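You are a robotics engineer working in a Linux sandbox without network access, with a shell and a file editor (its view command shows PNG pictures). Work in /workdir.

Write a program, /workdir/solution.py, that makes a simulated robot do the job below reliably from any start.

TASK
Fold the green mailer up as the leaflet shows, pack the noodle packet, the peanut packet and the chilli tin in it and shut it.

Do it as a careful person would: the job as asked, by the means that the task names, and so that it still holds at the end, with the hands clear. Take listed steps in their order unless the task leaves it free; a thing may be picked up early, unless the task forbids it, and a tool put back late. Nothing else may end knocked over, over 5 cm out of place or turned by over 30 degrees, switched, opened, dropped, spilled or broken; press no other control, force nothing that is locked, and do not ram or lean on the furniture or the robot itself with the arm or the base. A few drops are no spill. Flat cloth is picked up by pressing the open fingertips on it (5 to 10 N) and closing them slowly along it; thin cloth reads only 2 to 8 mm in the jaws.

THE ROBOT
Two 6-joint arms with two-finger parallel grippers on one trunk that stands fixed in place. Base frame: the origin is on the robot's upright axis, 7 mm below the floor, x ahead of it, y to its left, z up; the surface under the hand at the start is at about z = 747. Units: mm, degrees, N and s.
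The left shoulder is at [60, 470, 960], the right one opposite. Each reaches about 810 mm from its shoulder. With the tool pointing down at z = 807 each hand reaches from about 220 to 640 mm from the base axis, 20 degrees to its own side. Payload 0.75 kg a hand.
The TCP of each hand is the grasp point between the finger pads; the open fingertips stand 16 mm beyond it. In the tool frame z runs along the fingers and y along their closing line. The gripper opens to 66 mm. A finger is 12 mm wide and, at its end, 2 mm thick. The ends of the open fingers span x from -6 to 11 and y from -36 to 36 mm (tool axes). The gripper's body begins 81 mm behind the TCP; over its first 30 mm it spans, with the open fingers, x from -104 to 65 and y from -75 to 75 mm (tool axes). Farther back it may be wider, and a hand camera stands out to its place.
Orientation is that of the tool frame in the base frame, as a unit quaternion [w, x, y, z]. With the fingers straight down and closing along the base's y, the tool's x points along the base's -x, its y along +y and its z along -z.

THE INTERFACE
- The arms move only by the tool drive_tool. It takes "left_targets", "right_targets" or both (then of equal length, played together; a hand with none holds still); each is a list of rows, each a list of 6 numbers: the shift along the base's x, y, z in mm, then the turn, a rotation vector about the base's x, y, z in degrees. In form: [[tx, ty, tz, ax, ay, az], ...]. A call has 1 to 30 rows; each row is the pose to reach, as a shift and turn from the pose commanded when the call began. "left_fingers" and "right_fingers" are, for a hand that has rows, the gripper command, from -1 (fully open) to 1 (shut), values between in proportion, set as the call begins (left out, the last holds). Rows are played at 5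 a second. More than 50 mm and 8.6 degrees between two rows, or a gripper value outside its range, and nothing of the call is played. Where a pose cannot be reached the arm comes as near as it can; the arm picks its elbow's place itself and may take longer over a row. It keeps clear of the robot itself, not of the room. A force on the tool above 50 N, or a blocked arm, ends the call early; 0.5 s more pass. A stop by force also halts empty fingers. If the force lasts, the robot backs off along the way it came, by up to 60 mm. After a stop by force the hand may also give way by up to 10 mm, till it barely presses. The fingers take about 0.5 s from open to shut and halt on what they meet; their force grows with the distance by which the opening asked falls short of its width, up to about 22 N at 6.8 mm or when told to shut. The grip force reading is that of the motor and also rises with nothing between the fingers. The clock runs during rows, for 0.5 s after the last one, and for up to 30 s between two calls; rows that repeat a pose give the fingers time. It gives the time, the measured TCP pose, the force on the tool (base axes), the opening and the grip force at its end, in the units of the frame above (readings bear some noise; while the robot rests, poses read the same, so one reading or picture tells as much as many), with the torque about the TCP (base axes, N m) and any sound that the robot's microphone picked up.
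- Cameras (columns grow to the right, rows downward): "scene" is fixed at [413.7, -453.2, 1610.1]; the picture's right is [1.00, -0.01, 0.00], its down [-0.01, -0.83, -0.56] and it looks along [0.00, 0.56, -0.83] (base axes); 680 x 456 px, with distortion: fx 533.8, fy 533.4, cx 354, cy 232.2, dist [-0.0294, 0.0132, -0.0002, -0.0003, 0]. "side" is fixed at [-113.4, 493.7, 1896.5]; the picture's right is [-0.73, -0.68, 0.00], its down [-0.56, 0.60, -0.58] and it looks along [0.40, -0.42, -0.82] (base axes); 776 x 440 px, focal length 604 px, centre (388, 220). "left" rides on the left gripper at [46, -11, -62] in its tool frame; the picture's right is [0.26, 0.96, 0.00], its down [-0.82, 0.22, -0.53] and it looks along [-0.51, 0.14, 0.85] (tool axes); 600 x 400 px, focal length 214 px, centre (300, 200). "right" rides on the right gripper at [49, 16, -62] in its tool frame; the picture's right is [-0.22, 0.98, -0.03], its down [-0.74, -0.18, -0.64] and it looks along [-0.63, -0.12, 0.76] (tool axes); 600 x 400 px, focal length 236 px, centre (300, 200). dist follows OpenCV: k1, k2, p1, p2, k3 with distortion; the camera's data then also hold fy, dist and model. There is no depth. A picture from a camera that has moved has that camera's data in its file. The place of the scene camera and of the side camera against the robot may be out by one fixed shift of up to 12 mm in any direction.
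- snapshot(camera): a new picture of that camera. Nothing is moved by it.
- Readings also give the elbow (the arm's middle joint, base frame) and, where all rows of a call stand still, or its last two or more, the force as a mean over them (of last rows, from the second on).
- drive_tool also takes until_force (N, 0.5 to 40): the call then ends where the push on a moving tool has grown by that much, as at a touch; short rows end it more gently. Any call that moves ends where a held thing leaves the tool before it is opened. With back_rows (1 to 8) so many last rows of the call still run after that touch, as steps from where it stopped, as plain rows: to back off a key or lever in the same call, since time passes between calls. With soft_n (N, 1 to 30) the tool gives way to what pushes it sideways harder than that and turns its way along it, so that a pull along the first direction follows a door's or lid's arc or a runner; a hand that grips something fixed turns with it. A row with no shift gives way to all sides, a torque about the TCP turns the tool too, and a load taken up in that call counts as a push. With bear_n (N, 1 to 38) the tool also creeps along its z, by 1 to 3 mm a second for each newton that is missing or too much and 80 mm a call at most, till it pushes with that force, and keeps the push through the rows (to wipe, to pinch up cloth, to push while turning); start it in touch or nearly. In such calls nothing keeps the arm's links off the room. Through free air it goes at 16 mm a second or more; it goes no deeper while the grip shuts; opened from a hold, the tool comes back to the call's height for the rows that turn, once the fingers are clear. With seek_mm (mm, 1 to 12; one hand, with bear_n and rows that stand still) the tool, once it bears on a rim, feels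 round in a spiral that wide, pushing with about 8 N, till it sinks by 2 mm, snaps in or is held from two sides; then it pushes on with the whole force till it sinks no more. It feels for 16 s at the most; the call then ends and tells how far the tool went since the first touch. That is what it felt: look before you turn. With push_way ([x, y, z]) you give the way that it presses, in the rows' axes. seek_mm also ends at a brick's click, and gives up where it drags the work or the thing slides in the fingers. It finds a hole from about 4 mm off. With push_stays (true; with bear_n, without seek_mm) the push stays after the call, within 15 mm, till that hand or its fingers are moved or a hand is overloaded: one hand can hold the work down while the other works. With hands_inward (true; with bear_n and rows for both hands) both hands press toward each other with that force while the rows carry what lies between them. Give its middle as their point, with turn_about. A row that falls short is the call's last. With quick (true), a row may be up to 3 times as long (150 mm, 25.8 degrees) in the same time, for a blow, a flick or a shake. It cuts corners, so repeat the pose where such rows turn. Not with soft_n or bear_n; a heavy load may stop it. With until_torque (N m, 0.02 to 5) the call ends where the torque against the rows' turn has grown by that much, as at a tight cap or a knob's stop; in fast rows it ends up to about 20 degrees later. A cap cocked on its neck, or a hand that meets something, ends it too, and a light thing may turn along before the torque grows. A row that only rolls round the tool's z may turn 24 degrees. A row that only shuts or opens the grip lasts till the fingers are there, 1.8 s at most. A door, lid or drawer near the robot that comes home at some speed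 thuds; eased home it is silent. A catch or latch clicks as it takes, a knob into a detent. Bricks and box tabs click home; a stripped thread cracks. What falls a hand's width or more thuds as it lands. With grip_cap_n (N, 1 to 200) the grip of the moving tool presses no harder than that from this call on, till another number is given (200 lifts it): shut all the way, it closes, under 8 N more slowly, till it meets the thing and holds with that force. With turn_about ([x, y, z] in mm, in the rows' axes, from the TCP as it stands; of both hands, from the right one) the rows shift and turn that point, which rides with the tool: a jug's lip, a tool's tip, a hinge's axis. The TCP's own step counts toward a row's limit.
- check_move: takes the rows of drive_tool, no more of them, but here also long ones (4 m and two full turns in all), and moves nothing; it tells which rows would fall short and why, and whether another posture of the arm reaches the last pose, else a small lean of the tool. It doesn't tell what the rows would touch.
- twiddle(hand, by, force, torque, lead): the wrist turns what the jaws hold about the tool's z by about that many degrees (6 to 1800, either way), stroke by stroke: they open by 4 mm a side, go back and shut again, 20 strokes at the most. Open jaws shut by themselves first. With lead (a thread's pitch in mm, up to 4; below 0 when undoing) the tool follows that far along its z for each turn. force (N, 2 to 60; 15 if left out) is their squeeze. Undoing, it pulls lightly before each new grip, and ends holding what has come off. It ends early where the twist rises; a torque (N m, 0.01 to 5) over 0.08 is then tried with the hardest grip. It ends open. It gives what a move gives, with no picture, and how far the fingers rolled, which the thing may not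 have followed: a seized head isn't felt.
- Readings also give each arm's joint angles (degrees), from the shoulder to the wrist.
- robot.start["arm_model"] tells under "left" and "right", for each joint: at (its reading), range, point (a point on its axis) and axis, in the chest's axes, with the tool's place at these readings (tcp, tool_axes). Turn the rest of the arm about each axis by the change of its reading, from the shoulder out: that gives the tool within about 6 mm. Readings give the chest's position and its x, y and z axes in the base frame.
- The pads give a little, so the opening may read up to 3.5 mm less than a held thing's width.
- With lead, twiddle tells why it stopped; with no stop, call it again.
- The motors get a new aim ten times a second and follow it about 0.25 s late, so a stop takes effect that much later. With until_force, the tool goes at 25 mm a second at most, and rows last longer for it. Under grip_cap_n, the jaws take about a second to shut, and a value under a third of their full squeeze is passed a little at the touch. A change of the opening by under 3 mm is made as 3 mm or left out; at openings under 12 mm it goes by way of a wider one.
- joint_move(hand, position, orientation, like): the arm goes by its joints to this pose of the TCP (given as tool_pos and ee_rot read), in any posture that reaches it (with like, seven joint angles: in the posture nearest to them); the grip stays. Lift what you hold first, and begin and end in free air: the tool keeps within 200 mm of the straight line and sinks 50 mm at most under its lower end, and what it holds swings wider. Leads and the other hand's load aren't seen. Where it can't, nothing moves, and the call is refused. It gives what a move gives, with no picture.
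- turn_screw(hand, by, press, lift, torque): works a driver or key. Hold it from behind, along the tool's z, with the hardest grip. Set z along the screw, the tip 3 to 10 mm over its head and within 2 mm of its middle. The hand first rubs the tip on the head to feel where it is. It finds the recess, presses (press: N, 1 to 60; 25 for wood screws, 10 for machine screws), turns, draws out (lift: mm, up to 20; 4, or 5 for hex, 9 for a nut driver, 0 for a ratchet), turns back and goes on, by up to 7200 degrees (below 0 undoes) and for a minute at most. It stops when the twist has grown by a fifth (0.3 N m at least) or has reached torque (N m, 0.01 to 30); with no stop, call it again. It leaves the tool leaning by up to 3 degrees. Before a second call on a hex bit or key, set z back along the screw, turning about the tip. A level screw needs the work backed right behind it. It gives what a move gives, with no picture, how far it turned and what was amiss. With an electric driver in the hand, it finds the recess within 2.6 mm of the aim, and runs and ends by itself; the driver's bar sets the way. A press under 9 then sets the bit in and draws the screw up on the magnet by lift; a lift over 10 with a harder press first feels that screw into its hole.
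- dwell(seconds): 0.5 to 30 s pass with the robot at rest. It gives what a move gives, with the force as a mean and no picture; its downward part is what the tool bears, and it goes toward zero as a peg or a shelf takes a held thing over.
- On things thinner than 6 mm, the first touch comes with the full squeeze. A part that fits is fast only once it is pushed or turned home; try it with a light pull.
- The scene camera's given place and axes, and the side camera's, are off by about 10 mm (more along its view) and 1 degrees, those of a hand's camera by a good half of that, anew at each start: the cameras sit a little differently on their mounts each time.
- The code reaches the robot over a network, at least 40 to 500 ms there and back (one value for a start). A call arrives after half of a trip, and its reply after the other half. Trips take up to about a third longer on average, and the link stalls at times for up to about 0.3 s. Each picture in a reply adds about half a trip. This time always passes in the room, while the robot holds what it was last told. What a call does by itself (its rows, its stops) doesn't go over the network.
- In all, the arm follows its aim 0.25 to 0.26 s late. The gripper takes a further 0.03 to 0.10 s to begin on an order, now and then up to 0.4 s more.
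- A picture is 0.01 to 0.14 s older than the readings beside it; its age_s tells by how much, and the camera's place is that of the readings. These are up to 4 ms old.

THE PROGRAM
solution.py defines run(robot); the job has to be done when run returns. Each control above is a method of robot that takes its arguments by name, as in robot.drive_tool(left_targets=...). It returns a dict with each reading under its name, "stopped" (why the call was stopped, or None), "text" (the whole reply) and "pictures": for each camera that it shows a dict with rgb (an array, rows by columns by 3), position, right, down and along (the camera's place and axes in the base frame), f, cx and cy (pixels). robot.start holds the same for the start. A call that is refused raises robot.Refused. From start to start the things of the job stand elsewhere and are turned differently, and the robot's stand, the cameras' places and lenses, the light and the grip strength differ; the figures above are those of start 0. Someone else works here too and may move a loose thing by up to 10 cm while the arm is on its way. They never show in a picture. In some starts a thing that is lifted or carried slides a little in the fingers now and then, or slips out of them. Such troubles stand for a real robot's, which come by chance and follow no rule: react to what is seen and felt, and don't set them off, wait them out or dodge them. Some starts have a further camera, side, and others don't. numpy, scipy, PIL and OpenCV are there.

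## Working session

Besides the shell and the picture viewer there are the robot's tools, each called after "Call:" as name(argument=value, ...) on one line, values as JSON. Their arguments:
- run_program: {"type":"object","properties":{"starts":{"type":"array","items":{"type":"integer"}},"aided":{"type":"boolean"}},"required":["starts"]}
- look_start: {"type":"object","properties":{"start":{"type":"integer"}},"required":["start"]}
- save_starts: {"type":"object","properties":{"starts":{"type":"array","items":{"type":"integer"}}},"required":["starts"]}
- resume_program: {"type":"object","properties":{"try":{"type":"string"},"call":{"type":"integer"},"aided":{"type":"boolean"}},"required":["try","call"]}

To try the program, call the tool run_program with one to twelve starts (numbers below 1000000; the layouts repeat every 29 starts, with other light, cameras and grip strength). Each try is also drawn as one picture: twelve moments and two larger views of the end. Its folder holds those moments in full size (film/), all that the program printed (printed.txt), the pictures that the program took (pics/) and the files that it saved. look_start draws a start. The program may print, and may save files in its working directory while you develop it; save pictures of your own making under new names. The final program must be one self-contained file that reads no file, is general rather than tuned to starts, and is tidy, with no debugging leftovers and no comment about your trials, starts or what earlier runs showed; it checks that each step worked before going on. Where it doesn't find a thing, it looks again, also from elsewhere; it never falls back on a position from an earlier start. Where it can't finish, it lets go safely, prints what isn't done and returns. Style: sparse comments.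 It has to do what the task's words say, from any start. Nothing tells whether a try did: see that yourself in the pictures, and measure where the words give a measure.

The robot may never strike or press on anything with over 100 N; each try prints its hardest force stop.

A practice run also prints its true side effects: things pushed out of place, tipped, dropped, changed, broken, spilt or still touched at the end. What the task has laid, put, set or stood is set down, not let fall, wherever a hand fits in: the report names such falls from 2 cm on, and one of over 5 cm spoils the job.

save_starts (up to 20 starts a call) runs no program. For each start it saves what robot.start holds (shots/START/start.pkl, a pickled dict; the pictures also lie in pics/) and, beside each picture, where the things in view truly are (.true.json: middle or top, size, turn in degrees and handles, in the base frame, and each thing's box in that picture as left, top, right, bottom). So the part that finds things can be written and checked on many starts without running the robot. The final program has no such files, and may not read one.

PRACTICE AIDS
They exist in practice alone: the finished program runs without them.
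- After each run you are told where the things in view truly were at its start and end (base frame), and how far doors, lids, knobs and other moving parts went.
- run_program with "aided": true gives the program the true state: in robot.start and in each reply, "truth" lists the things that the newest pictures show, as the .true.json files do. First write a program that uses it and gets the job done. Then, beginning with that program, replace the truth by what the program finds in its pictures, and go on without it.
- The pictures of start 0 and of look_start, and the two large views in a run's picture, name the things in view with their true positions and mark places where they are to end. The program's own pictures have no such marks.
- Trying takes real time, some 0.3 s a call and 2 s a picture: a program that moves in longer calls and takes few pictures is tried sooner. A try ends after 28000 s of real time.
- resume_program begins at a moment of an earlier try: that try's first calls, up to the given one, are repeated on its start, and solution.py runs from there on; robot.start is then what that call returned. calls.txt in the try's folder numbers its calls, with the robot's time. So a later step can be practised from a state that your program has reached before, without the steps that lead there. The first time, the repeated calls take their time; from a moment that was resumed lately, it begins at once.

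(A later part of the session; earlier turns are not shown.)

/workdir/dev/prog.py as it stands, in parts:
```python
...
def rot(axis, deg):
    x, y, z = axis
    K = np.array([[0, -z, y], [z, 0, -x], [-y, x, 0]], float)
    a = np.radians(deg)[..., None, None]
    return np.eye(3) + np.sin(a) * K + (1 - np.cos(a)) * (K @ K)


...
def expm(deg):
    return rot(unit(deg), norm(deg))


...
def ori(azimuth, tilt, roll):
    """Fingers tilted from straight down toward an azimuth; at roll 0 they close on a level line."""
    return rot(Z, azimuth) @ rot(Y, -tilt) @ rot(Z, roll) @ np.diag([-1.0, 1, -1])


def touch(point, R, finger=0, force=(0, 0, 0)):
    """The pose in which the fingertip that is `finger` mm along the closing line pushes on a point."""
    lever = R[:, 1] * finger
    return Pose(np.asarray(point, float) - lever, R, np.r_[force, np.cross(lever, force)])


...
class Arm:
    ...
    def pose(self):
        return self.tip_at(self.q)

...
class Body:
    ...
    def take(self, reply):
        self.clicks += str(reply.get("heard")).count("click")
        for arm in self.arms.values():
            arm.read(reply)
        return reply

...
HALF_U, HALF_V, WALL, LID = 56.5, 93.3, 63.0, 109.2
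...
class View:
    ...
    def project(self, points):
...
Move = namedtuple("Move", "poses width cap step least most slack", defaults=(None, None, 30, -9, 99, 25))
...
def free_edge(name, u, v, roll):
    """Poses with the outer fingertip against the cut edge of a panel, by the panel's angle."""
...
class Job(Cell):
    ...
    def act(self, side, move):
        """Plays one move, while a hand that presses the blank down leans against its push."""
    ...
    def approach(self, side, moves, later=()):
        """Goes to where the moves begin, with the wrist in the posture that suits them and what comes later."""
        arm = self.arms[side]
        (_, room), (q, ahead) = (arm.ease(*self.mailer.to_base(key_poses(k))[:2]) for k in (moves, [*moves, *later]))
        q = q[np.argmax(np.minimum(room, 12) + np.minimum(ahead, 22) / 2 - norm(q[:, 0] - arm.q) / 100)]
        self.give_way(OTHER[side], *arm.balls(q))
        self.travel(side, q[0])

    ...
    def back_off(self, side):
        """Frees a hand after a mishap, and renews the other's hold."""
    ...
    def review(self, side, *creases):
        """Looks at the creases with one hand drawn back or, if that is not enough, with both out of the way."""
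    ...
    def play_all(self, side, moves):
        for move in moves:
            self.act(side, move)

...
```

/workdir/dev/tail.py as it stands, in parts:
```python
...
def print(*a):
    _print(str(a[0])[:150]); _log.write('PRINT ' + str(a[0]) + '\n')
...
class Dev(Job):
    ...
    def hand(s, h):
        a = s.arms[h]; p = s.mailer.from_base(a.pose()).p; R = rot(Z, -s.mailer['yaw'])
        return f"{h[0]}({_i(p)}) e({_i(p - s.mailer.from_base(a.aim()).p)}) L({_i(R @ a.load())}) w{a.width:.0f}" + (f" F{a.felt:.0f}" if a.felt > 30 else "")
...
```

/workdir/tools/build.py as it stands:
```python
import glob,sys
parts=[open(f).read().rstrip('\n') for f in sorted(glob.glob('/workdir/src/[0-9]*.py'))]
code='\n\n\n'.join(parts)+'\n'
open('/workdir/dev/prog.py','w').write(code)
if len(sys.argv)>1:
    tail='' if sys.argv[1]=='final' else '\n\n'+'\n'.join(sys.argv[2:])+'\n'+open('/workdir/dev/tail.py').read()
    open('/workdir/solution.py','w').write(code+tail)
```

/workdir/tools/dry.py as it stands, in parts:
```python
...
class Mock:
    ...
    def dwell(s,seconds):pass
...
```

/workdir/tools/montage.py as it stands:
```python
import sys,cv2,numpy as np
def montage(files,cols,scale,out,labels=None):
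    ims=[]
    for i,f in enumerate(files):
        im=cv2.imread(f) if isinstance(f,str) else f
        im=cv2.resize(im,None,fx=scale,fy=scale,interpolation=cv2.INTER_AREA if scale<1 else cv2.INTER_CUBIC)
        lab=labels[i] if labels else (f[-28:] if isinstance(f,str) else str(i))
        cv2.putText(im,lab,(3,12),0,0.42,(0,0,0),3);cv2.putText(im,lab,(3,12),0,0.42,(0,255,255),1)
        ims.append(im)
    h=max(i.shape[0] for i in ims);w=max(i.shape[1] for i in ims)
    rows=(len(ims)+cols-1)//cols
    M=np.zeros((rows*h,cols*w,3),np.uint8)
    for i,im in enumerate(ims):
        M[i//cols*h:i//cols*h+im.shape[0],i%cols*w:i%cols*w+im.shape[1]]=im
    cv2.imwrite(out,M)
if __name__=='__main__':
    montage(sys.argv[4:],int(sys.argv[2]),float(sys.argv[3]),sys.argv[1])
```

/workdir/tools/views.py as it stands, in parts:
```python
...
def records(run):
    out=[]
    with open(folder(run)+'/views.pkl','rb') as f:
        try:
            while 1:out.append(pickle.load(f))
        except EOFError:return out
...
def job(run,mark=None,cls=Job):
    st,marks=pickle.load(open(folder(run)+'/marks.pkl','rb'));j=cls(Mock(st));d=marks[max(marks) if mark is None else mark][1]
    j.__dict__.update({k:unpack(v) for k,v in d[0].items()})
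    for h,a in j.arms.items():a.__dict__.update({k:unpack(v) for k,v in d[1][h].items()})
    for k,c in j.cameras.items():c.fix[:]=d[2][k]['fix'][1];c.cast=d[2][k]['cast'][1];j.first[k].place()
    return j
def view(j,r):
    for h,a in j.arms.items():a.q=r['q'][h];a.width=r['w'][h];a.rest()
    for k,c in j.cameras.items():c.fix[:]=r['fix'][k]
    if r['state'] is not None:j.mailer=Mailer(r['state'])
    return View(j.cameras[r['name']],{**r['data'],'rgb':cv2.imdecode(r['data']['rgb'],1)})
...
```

```bash
cd /workdir && cat > /tmp/p.py <<'EOF'
import sys;sys.path[:0]=['/workdir/tools']
from views import *
ims=[]
for run,k in (('171',0),('171',2),('173',0)):
    j=job(run);r=[r for r in records(run) if r['name']=='right'][k];v=view(j,r)
    im=cv2.imdecode(r['data']['rgb'],1)[...,::-1];P=j.arms['right'].pose();c=v.project(P.p+P.R[:,1]*r['w']['right']/2).astype(int);print(c)
    im=cv2.copyMakeBorder(im,60,60,60,60,0)[c[1]+25:c[1]+95,c[0]+25:c[0]+95]
    ims.append(cv2.resize((255*(im/255)**.6).astype(np.uint8),None,fx=5,fy=5,interpolation=cv2.INTER_CUBIC))
montage(ims,3,1,'/workdir/view/a.png',['0','5','11'])
EOF
python3 /tmp/p.py; cat tools/prisef.py; grep -A4 CAL runs/170_start139/log.txt | cut -c1-100
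```

```text
[342 120]
[341 120]
[338 122]
"""tools/prise.py RUN: one line per try at prising the wing"""
import sys,glob,re
for d in sorted(glob.glob(f'/workdir/runs/{sys.argv[1]}'+('' if '_' in sys.argv[1] else '_*'))):
    L=[re.sub(r'^#(\d+) \d+s +',r'\1 ',l.strip()) for l in open(d+'/log.txt')]
    print(d.split('/')[-1],[l[3:] for l in L if 'CAL' in l])
    for i,l in enumerate(L):
        if re.search(r'go\d r\(-[89]\d,[23]\d,4\d\)',l):
            look=[x for x in L[:i+2] if 'look' in x][-1]
            rows=[x for x in L[i+1:i+9] if re.match(r'\d+ r\(',x)][:6]
            f=lambda x:re.sub(r' L\(.*?\)| M=\S+?,\S+?,\S+?,',lambda m:'' if 'L(' in m[0] else m[0],re.sub(r'^\d+ r\(.*?\) ','',x)).replace('front=','W').replace(',0 ',' ')
            print('  ',l.split()[0],look.split()[2],' | '.join(map(f,rows)),'FAIL' if any('PRINT' in x for x in L[i+1:i+9]) else '')
#49 69s CAL bias 3.1 -0.4 -0.9 0.2
   scene 4.7 -3.8 9.3 -0.4 -0.5 0.3
   right -1.0 -0.2 0.1 2.5 -0.7 0.7 -2.8 3.1 2.2 -0.4 -0.2 -0.2
   left -0.5 -0.4 0.5 1.3 -1.2 -1.7 -1.1 1.3 -7.7 -0.2 0.1 0.2
   side 3.4 -1.5 -6.8 -0.4 -0.1 0.4
```

View /workdir/view/a.png

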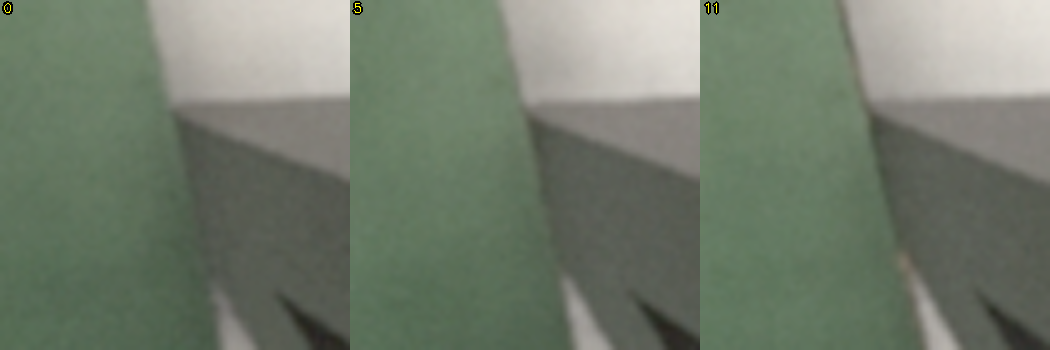

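```bash
cd /workdir && cat > dev/t.py <<'EOF'
def TRY(j):
    def rep(k):
        print(f"{k}: {j.hand('right')} f{j.A['front']:.1f} M {j.M[0]:.0f}")
    E=free_edge("front", -119.4, 64, 90)
    for name,force,tilt,dn in (('tilt3',8,lambda a:3,0),('tilt18',8,lambda a:18,0),('down',8,lambda a:7,10),('soft',3,lambda a:7,0),('five',5,lambda a:7,0),('follow',6,lambda a:7-a,0)):
        edge=lambda a,*k,**kw:E(a,*k,**kw,tilt=tilt(a))
        mv=[Move([edge(0, out=4, up=up) for up in (40, 15, 8, 2.5)] + [edge(0, 0, down, 4) for down in (1, 3)], 66),
            Move([edge(0, 3, down) for down in (3, 2, 1, 1, 3, 6+dn/2, 6+dn)], 22, 2),
            Move([edge(0, force, down) for down in ((6+dn,)*5+(10,7) if dn else ())+(4, 3, 2, 1)] + [edge(a, force) for a in (0, 1, 2, 4,6,8,10,12)],22,force-1)]
        j.approach('right',mv)
        j.play_all('right',mv); rep(name)
        j.act('right',Move([edge(a,force) for a in (14,16,17)])); rep('   17')
        j.back_off('right'); j.review('right','front')
EOF
python3 tools/build.py dev "RESUME=('170_start139',2)" "$(cat dev/t.py)"
```

```text
(no output)
```

Call:
resume_program(try="170_start139", call=210, aided=true)

```text
start 139: the program ran to its end; ended at 447 s after 74 calls; force stops 0; side effects: kit box left side is still touched; picture: runs/174_start139/film.png
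truly, at the start (base frame, mm): green mailer middle [381.0, -203.0, 736.0], turned -108.0 degrees; noodle packet middle [372.0, 103.0, 752.0], turned 166.0 degrees; green mailer inside top [385.0, -205.0, 737.0], turned -108.0 degrees; peanut packet middle [482.0, 85.0, 751.0], turned 81.0 degrees; chilli tin middle [584.0, 59.0, 750.0], turned -57.0 degrees; green mailer front wall middle [298.0, -177.0, 736.0], turned to 0.0 degrees (shut 90.0, open 0.0); green mailer right outer wall middle [343.0, -322.0, 736.0], turned to -0.0 degrees (shut 90.0, open 0.0); green mailer right front ear middle [264.0, -286.0, 736.0], turned to -0.0 degrees (shut 90.0, open 0.0); green mailer back wall middle [465.0, -230.0, 736.0], turned to -0.0 degrees (shut 90.0, open 0.0); green mailer right wall top middle [332.0, -356.0, 736.0], turned to 0.0 degrees (shut 90.0, open 0.0); green mailer right back ear middle [429.0, -339.0, 736.0], turned to 0.0 degrees (shut 90.0, open 0.0); green mailer left outer wall middle [419.0, -84.0, 736.0], turned to -0.0 degrees (shut 90.0, open 0.0); green mailer left front ear middle [333.0, -67.0, 736.0], turned to -0.0 degrees (shut 90.0, open 0.0); green mailer right inner wall middle [322.0, -388.0, 736.0], turned to 0.0 degrees (shut 90.0, open 0.0); small goods board middle [474.0, 94.0, 738.0], turned -107.0 degrees; green mailer left back ear middle [499.0, -120.0, 736.0], turned to 0.0 degrees (shut 90.0, open 0.0)
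truly, at the end (base frame, mm): green mailer middle [430.0, -203.0, 736.0], turned -75.0 degrees; noodle packet middle [372.0, 103.0, 752.0], turned 166.0 degrees; green mailer inside top [433.0, -202.0, 737.0], turned -75.0 degrees; peanut packet middle [482.0, 85.0, 751.0], turned 81.0 degrees; chilli tin middle [584.0, 59.0, 750.0], turned -57.0 degrees; green mailer left outer wall middle [398.0, -82.0, 736.0], turned to -0.0 degrees (shut 90.0, open 0.0); green mailer left wall top middle [389.0, -49.0, 736.0], turned to 0.8 degrees (shut 90.0, open 0.0); green mailer left back ear middle [463.0, -76.0, 765.0], turned to -0.7 degrees (shut 90.0, open 0.0); green mailer left inner wall middle [381.0, -15.0, 736.0], turned to -0.0 degrees (shut 90.0, open 0.0); green mailer left front ear middle [317.0, -114.0, 736.0], turned to 1.2 degrees (shut 90.0, open 0.0); green mailer left lid wing middle [484.0, -80.0, 851.0], turned to -0.0 degrees (shut 90.0, open 0.0); green mailer back wall middle [491.0, -187.0, 766.0], turned to 76.4 degrees (shut 90.0, open 0.0); green mailer front wall middle [345.0, -225.0, 736.0], turned to 0.0 degrees (shut 90.0, open 0.0); green mailer lid middle [511.0, -182.0, 850.0], turned to 0.4 degrees (shut 90.0, open 0.0); small goods board middle [474.0, 94.0, 738.0], turned -107.0 degrees; green mailer tuck flap middle [529.0, -177.0, 931.0], turned to 0.0 degrees (shut 90.0, open 0.0)
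truly, parts that move: green mailer front wall turns from 90 (shut) to 0 (open) degrees: 0 at the start, 0 to 11.6 on the way, 0 at the end; green mailer right outer wall turns from 90 (shut) to 0 (open) degrees: -0 at the start, -0 to -0 on the way, -0 at the end; green mailer right front ear turns from 90 (shut) to 0 (open) degrees: -0 at the start, -0 to 0.1 on the way, 0.1 at the end; green mailer back wall turns from 90 (shut) to 0 (open) degrees: -0 at the start, -0 to 76.8 on the way, 76.4 at the end; green mailer right wall top turns from 90 (shut) to 0 (open) degrees: 0 at the start, 0 to 0 on the way, 0 at the end; green mailer right back ear turns from 90 (shut) to 0 (open) degrees: 0 at the start, -0.8 to 0 on the way, -0.8 at the end; green mailer left outer wall turns from 90 (shut) to 0 (open) degrees: -0 at the start, -0 to 0.1 on the way, -0 at the end; green mailer left front ear turns from 90 (shut) to 0 (open) degrees: -0 at the start, -0 to 1.2 on the way, 1.2 at the end
tilt3: r(-88,60,13) e(-1,-4,-2) L(12,4,-3) w52 f11.6 M 414
   17: r(-71,57,25) e(15,-7,5) L(2,2,-1) w36 f0.0 M 415
tilt18: r(-76,57,29) e(12,-7,6) L(1,1,-2) w35 f0.0 M 421
   17: r(-74,59,35) e(13,-5,6) L(5,3,-5) w23 f0.0 M 420
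down: r(-91,60,14) e(-3,-4,-3) L(11,3,-2) w48 f11.6 M 424
   17: r(-73,57,29) e(13,-7,6) L(2,1,0) w35 f0.0 M 424
soft: r(-82,62,20) e(5,-2,3) L(4,3,-5) w37 f0.3 M 426
   17: r(-81,63,26) e(5,-1,3) L(1,0,-1) w22 f0.3 M 426
five: r(-78,59,21) e(9,-5,3) L(0,1,1) w42 f-0.0 M 427
   17: r(-78,61,26) e(8,-3,4) L(-1,-1,3) w21 f0.0 M 427
follow: r(-90,60,8) e(-3,-4,-2) L(6,1,2) w53 f10.2 M 430
   17: r(-76,59,16) e(10,-5,3) L(2,0,-2) w38 f0.0 M 430
marks 0:0 1:49 2:210 3:284 sim 446 real 172
```

```bash
cd /workdir && cat > dev/t.py <<'EOF'
def TRY(j):
    def rep(k):
        print(f"{k}: {j.hand('right')} f{j.A['front']:.1f} M {j.M[0]:.0f}")
    for name,force,tilt,c,lead,low in (('left',7,7,V,8,8),('right',7,7,-V,8,8),('neg',7,-6,V,0,0),('lowleft',7,3,V,0,4),('lowright',7,3,-V,0,4)):
        def edge(angle, inward=0, down=0, out=2, up=0):
            W=expm(np.cross(c,lead*U-low*Z))
            return touch(rot(V, angle) @ [-63,64,0]-HALF_U*U - out * U + up * Z-6*W@c, W@ori(0, tilt, 90), 33, inward * U - down * Z)
        mv=[Move([edge(0, out=4, up=up) for up in (40, 15, 8, 2.5)] + [edge(0, 0, down, 4) for down in (1, 3)], 66),
            Move([edge(0, 3, down) for down in (3, 2, 1, 1, 3, 6, 6)], 22, 2),
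            Move([edge(0, force, down) for down in (4, 3, 2, 1)] + [edge(a, force) for a in (0, 1, 2, 4,6,8,10,12)],22,force-1)]
        j.approach('right',mv)
        j.play_all('right',mv); rep(name); j.view('right')
        j.act('right',Move([edge(a,force) for a in (14,16,17)])); rep('   17')
        j.back_off('right'); j.review('right','front');rep('   rest')
EOF
python3 tools/build.py dev "RESUME=('170_start139',2)" "$(cat dev/t.py)"; grep -n -i -B1 -A12 'def parts' dev/geo.py | cut -c1-220 | head -40
```

```text
7-_c={}
8:def parts(w,side='right'):
9-    key=(round(w),side)
10-    if key in _c:return _c[key]
11-    P={}
12-    for s,n in((1,'f+'),(-1,'f-')):
13-        h=w/2
14-        P[n]=box((-2,9),(s*h,s*(h+2.5)),(15.5,))+box((-19,26),(s*h,s*(h+20)),(-35,))+box((-25,32),(s*h,s*(h+20)),(-50,-75))
15-    P['rail']=box((-25,38),(-75,75),(-75,-100))
16-    P['block']=box((-112,-60),(-21,21),(-92,-145))+box((-30,),(-21,21),(-110,-145))
17-    cy=16 if side=='right' else -11
18-    P['cam']=box((34,65),(cy-18,cy+18),(-52,-88))
19-    P['motor']=box((-32,32),(-32,32),(-100,-225))
20-    out={}
```

Call:
resume_program(try="170_start139", call=210, aided=true)

```text
start 139: the program ran to its end; ended at 429 s after 68 calls; force stops 0; side effects: kit box left side is still touched; picture: runs/175_start139/film.png
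truly, at the start (base frame, mm): green mailer middle [381.0, -203.0, 736.0], turned -108.0 degrees; noodle packet middle [372.0, 103.0, 752.0], turned 166.0 degrees; green mailer inside top [385.0, -205.0, 737.0], turned -108.0 degrees; peanut packet middle [482.0, 85.0, 751.0], turned 81.0 degrees; chilli tin middle [584.0, 59.0, 750.0], turned -57.0 degrees; green mailer front wall middle [298.0, -177.0, 736.0], turned to 0.0 degrees (shut 90.0, open 0.0); green mailer right outer wall middle [343.0, -322.0, 736.0], turned to -0.0 degrees (shut 90.0, open 0.0); green mailer right front ear middle [264.0, -286.0, 736.0], turned to -0.0 degrees (shut 90.0, open 0.0); green mailer back wall middle [465.0, -230.0, 736.0], turned to -0.0 degrees (shut 90.0, open 0.0); green mailer right wall top middle [332.0, -356.0, 736.0], turned to 0.0 degrees (shut 90.0, open 0.0); green mailer right back ear middle [429.0, -339.0, 736.0], turned to 0.0 degrees (shut 90.0, open 0.0); green mailer left outer wall middle [419.0, -84.0, 736.0], turned to -0.0 degrees (shut 90.0, open 0.0); green mailer left front ear middle [333.0, -67.0, 736.0], turned to -0.0 degrees (shut 90.0, open 0.0); green mailer right inner wall middle [322.0, -388.0, 736.0], turned to 0.0 degrees (shut 90.0, open 0.0); small goods board middle [474.0, 94.0, 738.0], turned -107.0 degrees; green mailer left back ear middle [499.0, -120.0, 736.0], turned to 0.0 degrees (shut 90.0, open 0.0)
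truly, at the end (base frame, mm): green mailer middle [423.0, -205.0, 736.0], turned -77.0 degrees; noodle packet middle [372.0, 103.0, 752.0], turned 166.0 degrees; green mailer inside top [427.0, -204.0, 737.0], turned -77.0 degrees; peanut packet middle [482.0, 85.0, 751.0], turned 81.0 degrees; chilli tin middle [584.0, 59.0, 750.0], turned -57.0 degrees; green mailer left outer wall middle [395.0, -83.0, 736.0], turned to -0.0 degrees (shut 90.0, open 0.0); green mailer left wall top middle [387.0, -49.0, 736.0], turned to 0.8 degrees (shut 90.0, open 0.0); green mailer left back ear middle [459.0, -78.0, 765.0], turned to -0.7 degrees (shut 90.0, open 0.0); green mailer left inner wall middle [379.0, -16.0, 736.0], turned to -0.0 degrees (shut 90.0, open 0.0); green mailer left front ear middle [312.0, -113.0, 736.0], turned to 1.2 degrees (shut 90.0, open 0.0); green mailer left lid wing middle [481.0, -83.0, 851.0], turned to -0.0 degrees (shut 90.0, open 0.0); green mailer tuck flap middle [523.0, -181.0, 931.0], turned to 0.0 degrees (shut 90.0, open 0.0); green mailer back wall middle [485.0, -190.0, 766.0], turned to 76.4 degrees (shut 90.0, open 0.0); green mailer front wall middle [338.0, -225.0, 736.0], turned to 0.0 degrees (shut 90.0, open 0.0); green mailer lid middle [505.0, -186.0, 850.0], turned to 0.4 degrees (shut 90.0, open 0.0); small goods board middle [474.0, 94.0, 738.0], turned -107.0 degrees
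truly, parts that move: green mailer front wall turns from 90 (shut) to 0 (open) degrees: 0 at the start, 0 to 10.8 on the way, 0 at the end; green mailer right outer wall turns from 90 (shut) to 0 (open) degrees: -0 at the start, -0 to 0.1 on the way, 0.1 at the end; green mailer right front ear turns from 90 (shut) to 0 (open) degrees: -0 at the start, -0 to 0.1 on the way, 0.1 at the end; green mailer back wall turns from 90 (shut) to 0 (open) degrees: -0 at the start, -0 to 76.8 on the way, 76.4 at the end; green mailer right wall top turns from 90 (shut) to 0 (open) degrees: 0 at the start, 0 to 0 on the way, 0 at the end; green mailer right back ear turns from 90 (shut) to 0 (open) degrees: 0 at the start, -0.8 to 0 on the way, -0.8 at the end; green mailer left outer wall turns from 90 (shut) to 0 (open) degrees: -0 at the start, -0 to 0.2 on the way, -0 at the end; green mailer left front ear turns from 90 (shut) to 0 (open) degrees: -0 at the start, -0 to 1.2 on the way, 1.2 at the end
left: r(-76,50,24) e(13,-4,5) L(1,1,1) w33 f0.3 M 415
   17: r(-75,50,28) e(12,-4,5) L(1,0,1) w21 f0.3 M 415
   rest: r(-178,41,286) e(0,-1,-0) L(0,1,-2) w51 f0.3 M 416
right: r(-76,69,24) e(13,-5,5) L(-2,-1,2) w34 f0.3 M 419
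   17: r(-74,69,29) e(13,-5,5) L(1,1,-1) w22 f0.3 M 419
   rest: r(-272,-51,305) e(0,-1,1) L(0,0,0) w52 f0.3 M 419
neg: r(-75,52,14) e(12,-6,4) L(1,1,-1) w22 f0.0 M 416
   17: r(-74,52,19) e(12,-6,4) L(2,1,-2) w22 f0.0 M 416
   rest: r(25,85,266) e(-1,0,-1) L(3,2,-1) w52 f0.0 M 417
lowleft: r(-90,55,13) e(-3,-3,-2) L(10,3,-1) w50 f10.8 M 420
   17: r(-73,52,26) e(12,-6,5) L(0,0,1) w33 f0.0 M 421
   rest: r(58,-61,274) e(-1,0,-2) L(0,0,1) w63 f0.0 M 420
lowright: r(-73,65,20) e(14,-5,5) L(0,0,-0) w38 f0.0 M 423
   17: r(-73,64,25) e(13,-5,4) L(0,0,0) w22 f0.0 M 423
   rest: r(55,-50,282) e(-1,1,-1) L(-3,-1,-0) w52 f0.0 M 423
marks 0:0 1:49 2:210 3:278 sim 428 real 146
```

```bash
cd /workdir && cat > dev/t.py <<'EOF'
def TRY(j):
    def rep(k):
        print(f"{k}: {j.hand('right')} f{j.A['front']:.1f} M {j.M[0]:.0f} {j.hand('left')[:22]}")
    edge=free_edge("front", -119.4, 64, 90)
    for name,force,wait in (('dwell',8,30),('11',11,0),('14',14,0),('5',5,0)):
        mv=[Move([edge(0, out=4, up=up) for up in (40, 15, 8, 2.5)] + [edge(0, 0, down, 4) for down in (1, 3)], 66),
            Move([edge(0, 3, down) for down in (3, 2, 1, 1, 3, 6, 6)], 22, 2),
            Move([edge(0, force, down) for down in (4, 3, 2, 1)] + [edge(a, force) for a in (0, 1, 2, 4,6,8,10)],22,force-1)]
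        j.approach('right',mv)
        j.play_all('right',mv); rep(name)
        if wait: j.take(j.robot.dwell(seconds=wait)); j.view('scene'); rep('  waited')
        with suppress(Stuck): j.act('right',Move([edge(a,force) for a in (12,14,16,18,20)]))
        rep('   20')
        j.back_off('right'); j.review('right','front');rep('   rest')
EOF
python3 tools/build.py dev "RESUME=('170_start139',2)" "$(cat dev/t.py)"
```

```text
(no output)
```

Call:
resume_program(try="170_start139", call=210, aided=true)

```text
start 139: the program ran to its end; ended at 407 s after 29 calls; force stops 0; side effects: kit box left side is still touched; picture: runs/176_start139/film.png
truly, at the start (base frame, mm): green mailer middle [381.0, -203.0, 736.0], turned -108.0 degrees; noodle packet middle [372.0, 103.0, 752.0], turned 166.0 degrees; green mailer inside top [385.0, -205.0, 737.0], turned -108.0 degrees; peanut packet middle [482.0, 85.0, 751.0], turned 81.0 degrees; chilli tin middle [584.0, 59.0, 750.0], turned -57.0 degrees; green mailer front wall middle [298.0, -177.0, 736.0], turned to 0.0 degrees (shut 90.0, open 0.0); green mailer right outer wall middle [343.0, -322.0, 736.0], turned to -0.0 degrees (shut 90.0, open 0.0); green mailer right front ear middle [264.0, -286.0, 736.0], turned to -0.0 degrees (shut 90.0, open 0.0); green mailer back wall middle [465.0, -230.0, 736.0], turned to -0.0 degrees (shut 90.0, open 0.0); green mailer right wall top middle [332.0, -356.0, 736.0], turned to 0.0 degrees (shut 90.0, open 0.0); green mailer right back ear middle [429.0, -339.0, 736.0], turned to 0.0 degrees (shut 90.0, open 0.0); green mailer left outer wall middle [419.0, -84.0, 736.0], turned to -0.0 degrees (shut 90.0, open 0.0); green mailer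 left front ear middle [333.0, -67.0, 736.0], turned to -0.0 degrees (shut 90.0, open 0.0); green mailer right inner wall middle [322.0, -388.0, 736.0], turned to 0.0 degrees (shut 90.0, open 0.0); small goods board middle [474.0, 94.0, 738.0], turned -107.0 degrees; green mailer left back ear middle [499.0, -120.0, 736.0], turned to 0.0 degrees (shut 90.0, open 0.0)
truly, at the end (base frame, mm): green mailer middle [422.0, -208.0, 736.0], turned -69.0 degrees; noodle packet middle [372.0, 103.0, 752.0], turned 166.0 degrees; green mailer inside top [426.0, -207.0, 737.0], turned -69.0 degrees; peanut packet middle [482.0, 85.0, 751.0], turned 81.0 degrees; chilli tin middle [584.0, 59.0, 750.0], turned -57.0 degrees; green mailer left outer wall middle [377.0, -91.0, 736.0], turned to -0.0 degrees (shut 90.0, open 0.0); green mailer left wall top middle [365.0, -59.0, 736.0], turned to 0.8 degrees (shut 90.0, open 0.0); green mailer left back ear middle [441.0, -78.0, 765.0], turned to -0.7 degrees (shut 90.0, open 0.0); green mailer left front ear middle [300.0, -132.0, 736.0], turned to 1.2 degrees (shut 90.0, open 0.0); green mailer left inner wall middle [352.0, -27.0, 736.0], turned to 0.0 degrees (shut 90.0, open 0.0); green mailer front wall middle [340.0, -239.0, 736.0], turned to 0.1 degrees (shut 90.0, open 0.0); green mailer left lid wing middle [465.0, -79.0, 850.0], turned to -0.0 degrees (shut 90.0, open 0.0); green mailer back wall middle [482.0, -185.0, 766.0], turned to 75.2 degrees (shut 90.0, open 0.0); green mailer lid middle [502.0, -177.0, 850.0], turned to 0.4 degrees (shut 90.0, open 0.0); green mailer right front ear middle [382.0, -346.0, 736.0], turned to 0.1 degrees (shut 90.0, open 0.0); small goods board middle [474.0, 94.0, 738.0], turned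 -107.0 degrees
truly, parts that move: green mailer front wall turns from 90 (shut) to 0 (open) degrees: 0 at the start, 0 to 10.5 on the way, 0.1 at the end; green mailer right outer wall turns from 90 (shut) to 0 (open) degrees: -0 at the start, -0 to -0 on the way, -0 at the end; green mailer right front ear turns from 90 (shut) to 0 (open) degrees: -0 at the start, -0 to 0.1 on the way, 0.1 at the end; green mailer back wall turns from 90 (shut) to 0 (open) degrees: -0 at the start, -0 to 76.8 on the way, 75.2 at the end; green mailer right wall top turns from 90 (shut) to 0 (open) degrees: 0 at the start, 0 to 0 on the way, 0 at the end; green mailer right back ear turns from 90 (shut) to 0 (open) degrees: 0 at the start, -0.8 to 0 on the way, -0.8 at the end; green mailer left outer wall turns from 90 (shut) to 0 (open) degrees: -0 at the start, -0 to -0 on the way, -0 at the end; green mailer left front ear turns from 90 (shut) to 0 (open) degrees: -0 at the start, -0 to 1.2 on the way, 1.2 at the end
dwell: r(-89,60,13) e(-2,-4,-2) L(10,3,-3) w49 f10.1 M 416 l(21,114,6) e(3,-1,0) 
  waited: r(-89,58,13) e(-2,-6,-2) L(12,5,-6) w42 f10.5 M 420 l(23,114,6) e(5,0,0) L
   20: r(-70,59,32) e(14,-5,6) L(2,1,-0) w23 f0.0 M 420 l(23,114,6) e(5,0,0) L
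   rest: r(-236,-28,286) e(1,0,1) L(-1,1,1) w53 f0.0 M 420 l(18,113,6) e(0,-2,-0)
11: r(-87,57,12) e(0,-7,-3) L(12,3,-2) w42 f9.3 M 433 l(24,114,6) e(6,0,-0) 
   20: r(-67,56,34) e(18,-8,8) L(3,1,-1) w22 f0.0 M 422 l(13,110,6) e(-4,-4,-0
   rest: r(-220,-15,278) e(1,0,1) L(2,2,-4) w52 f0.0 M 423 l(17,112,6) e(0,0,-0) 
STUCK step 2: the right hand was held off its way
marks 0:0 1:49 2:210 sim 407 real 100
```

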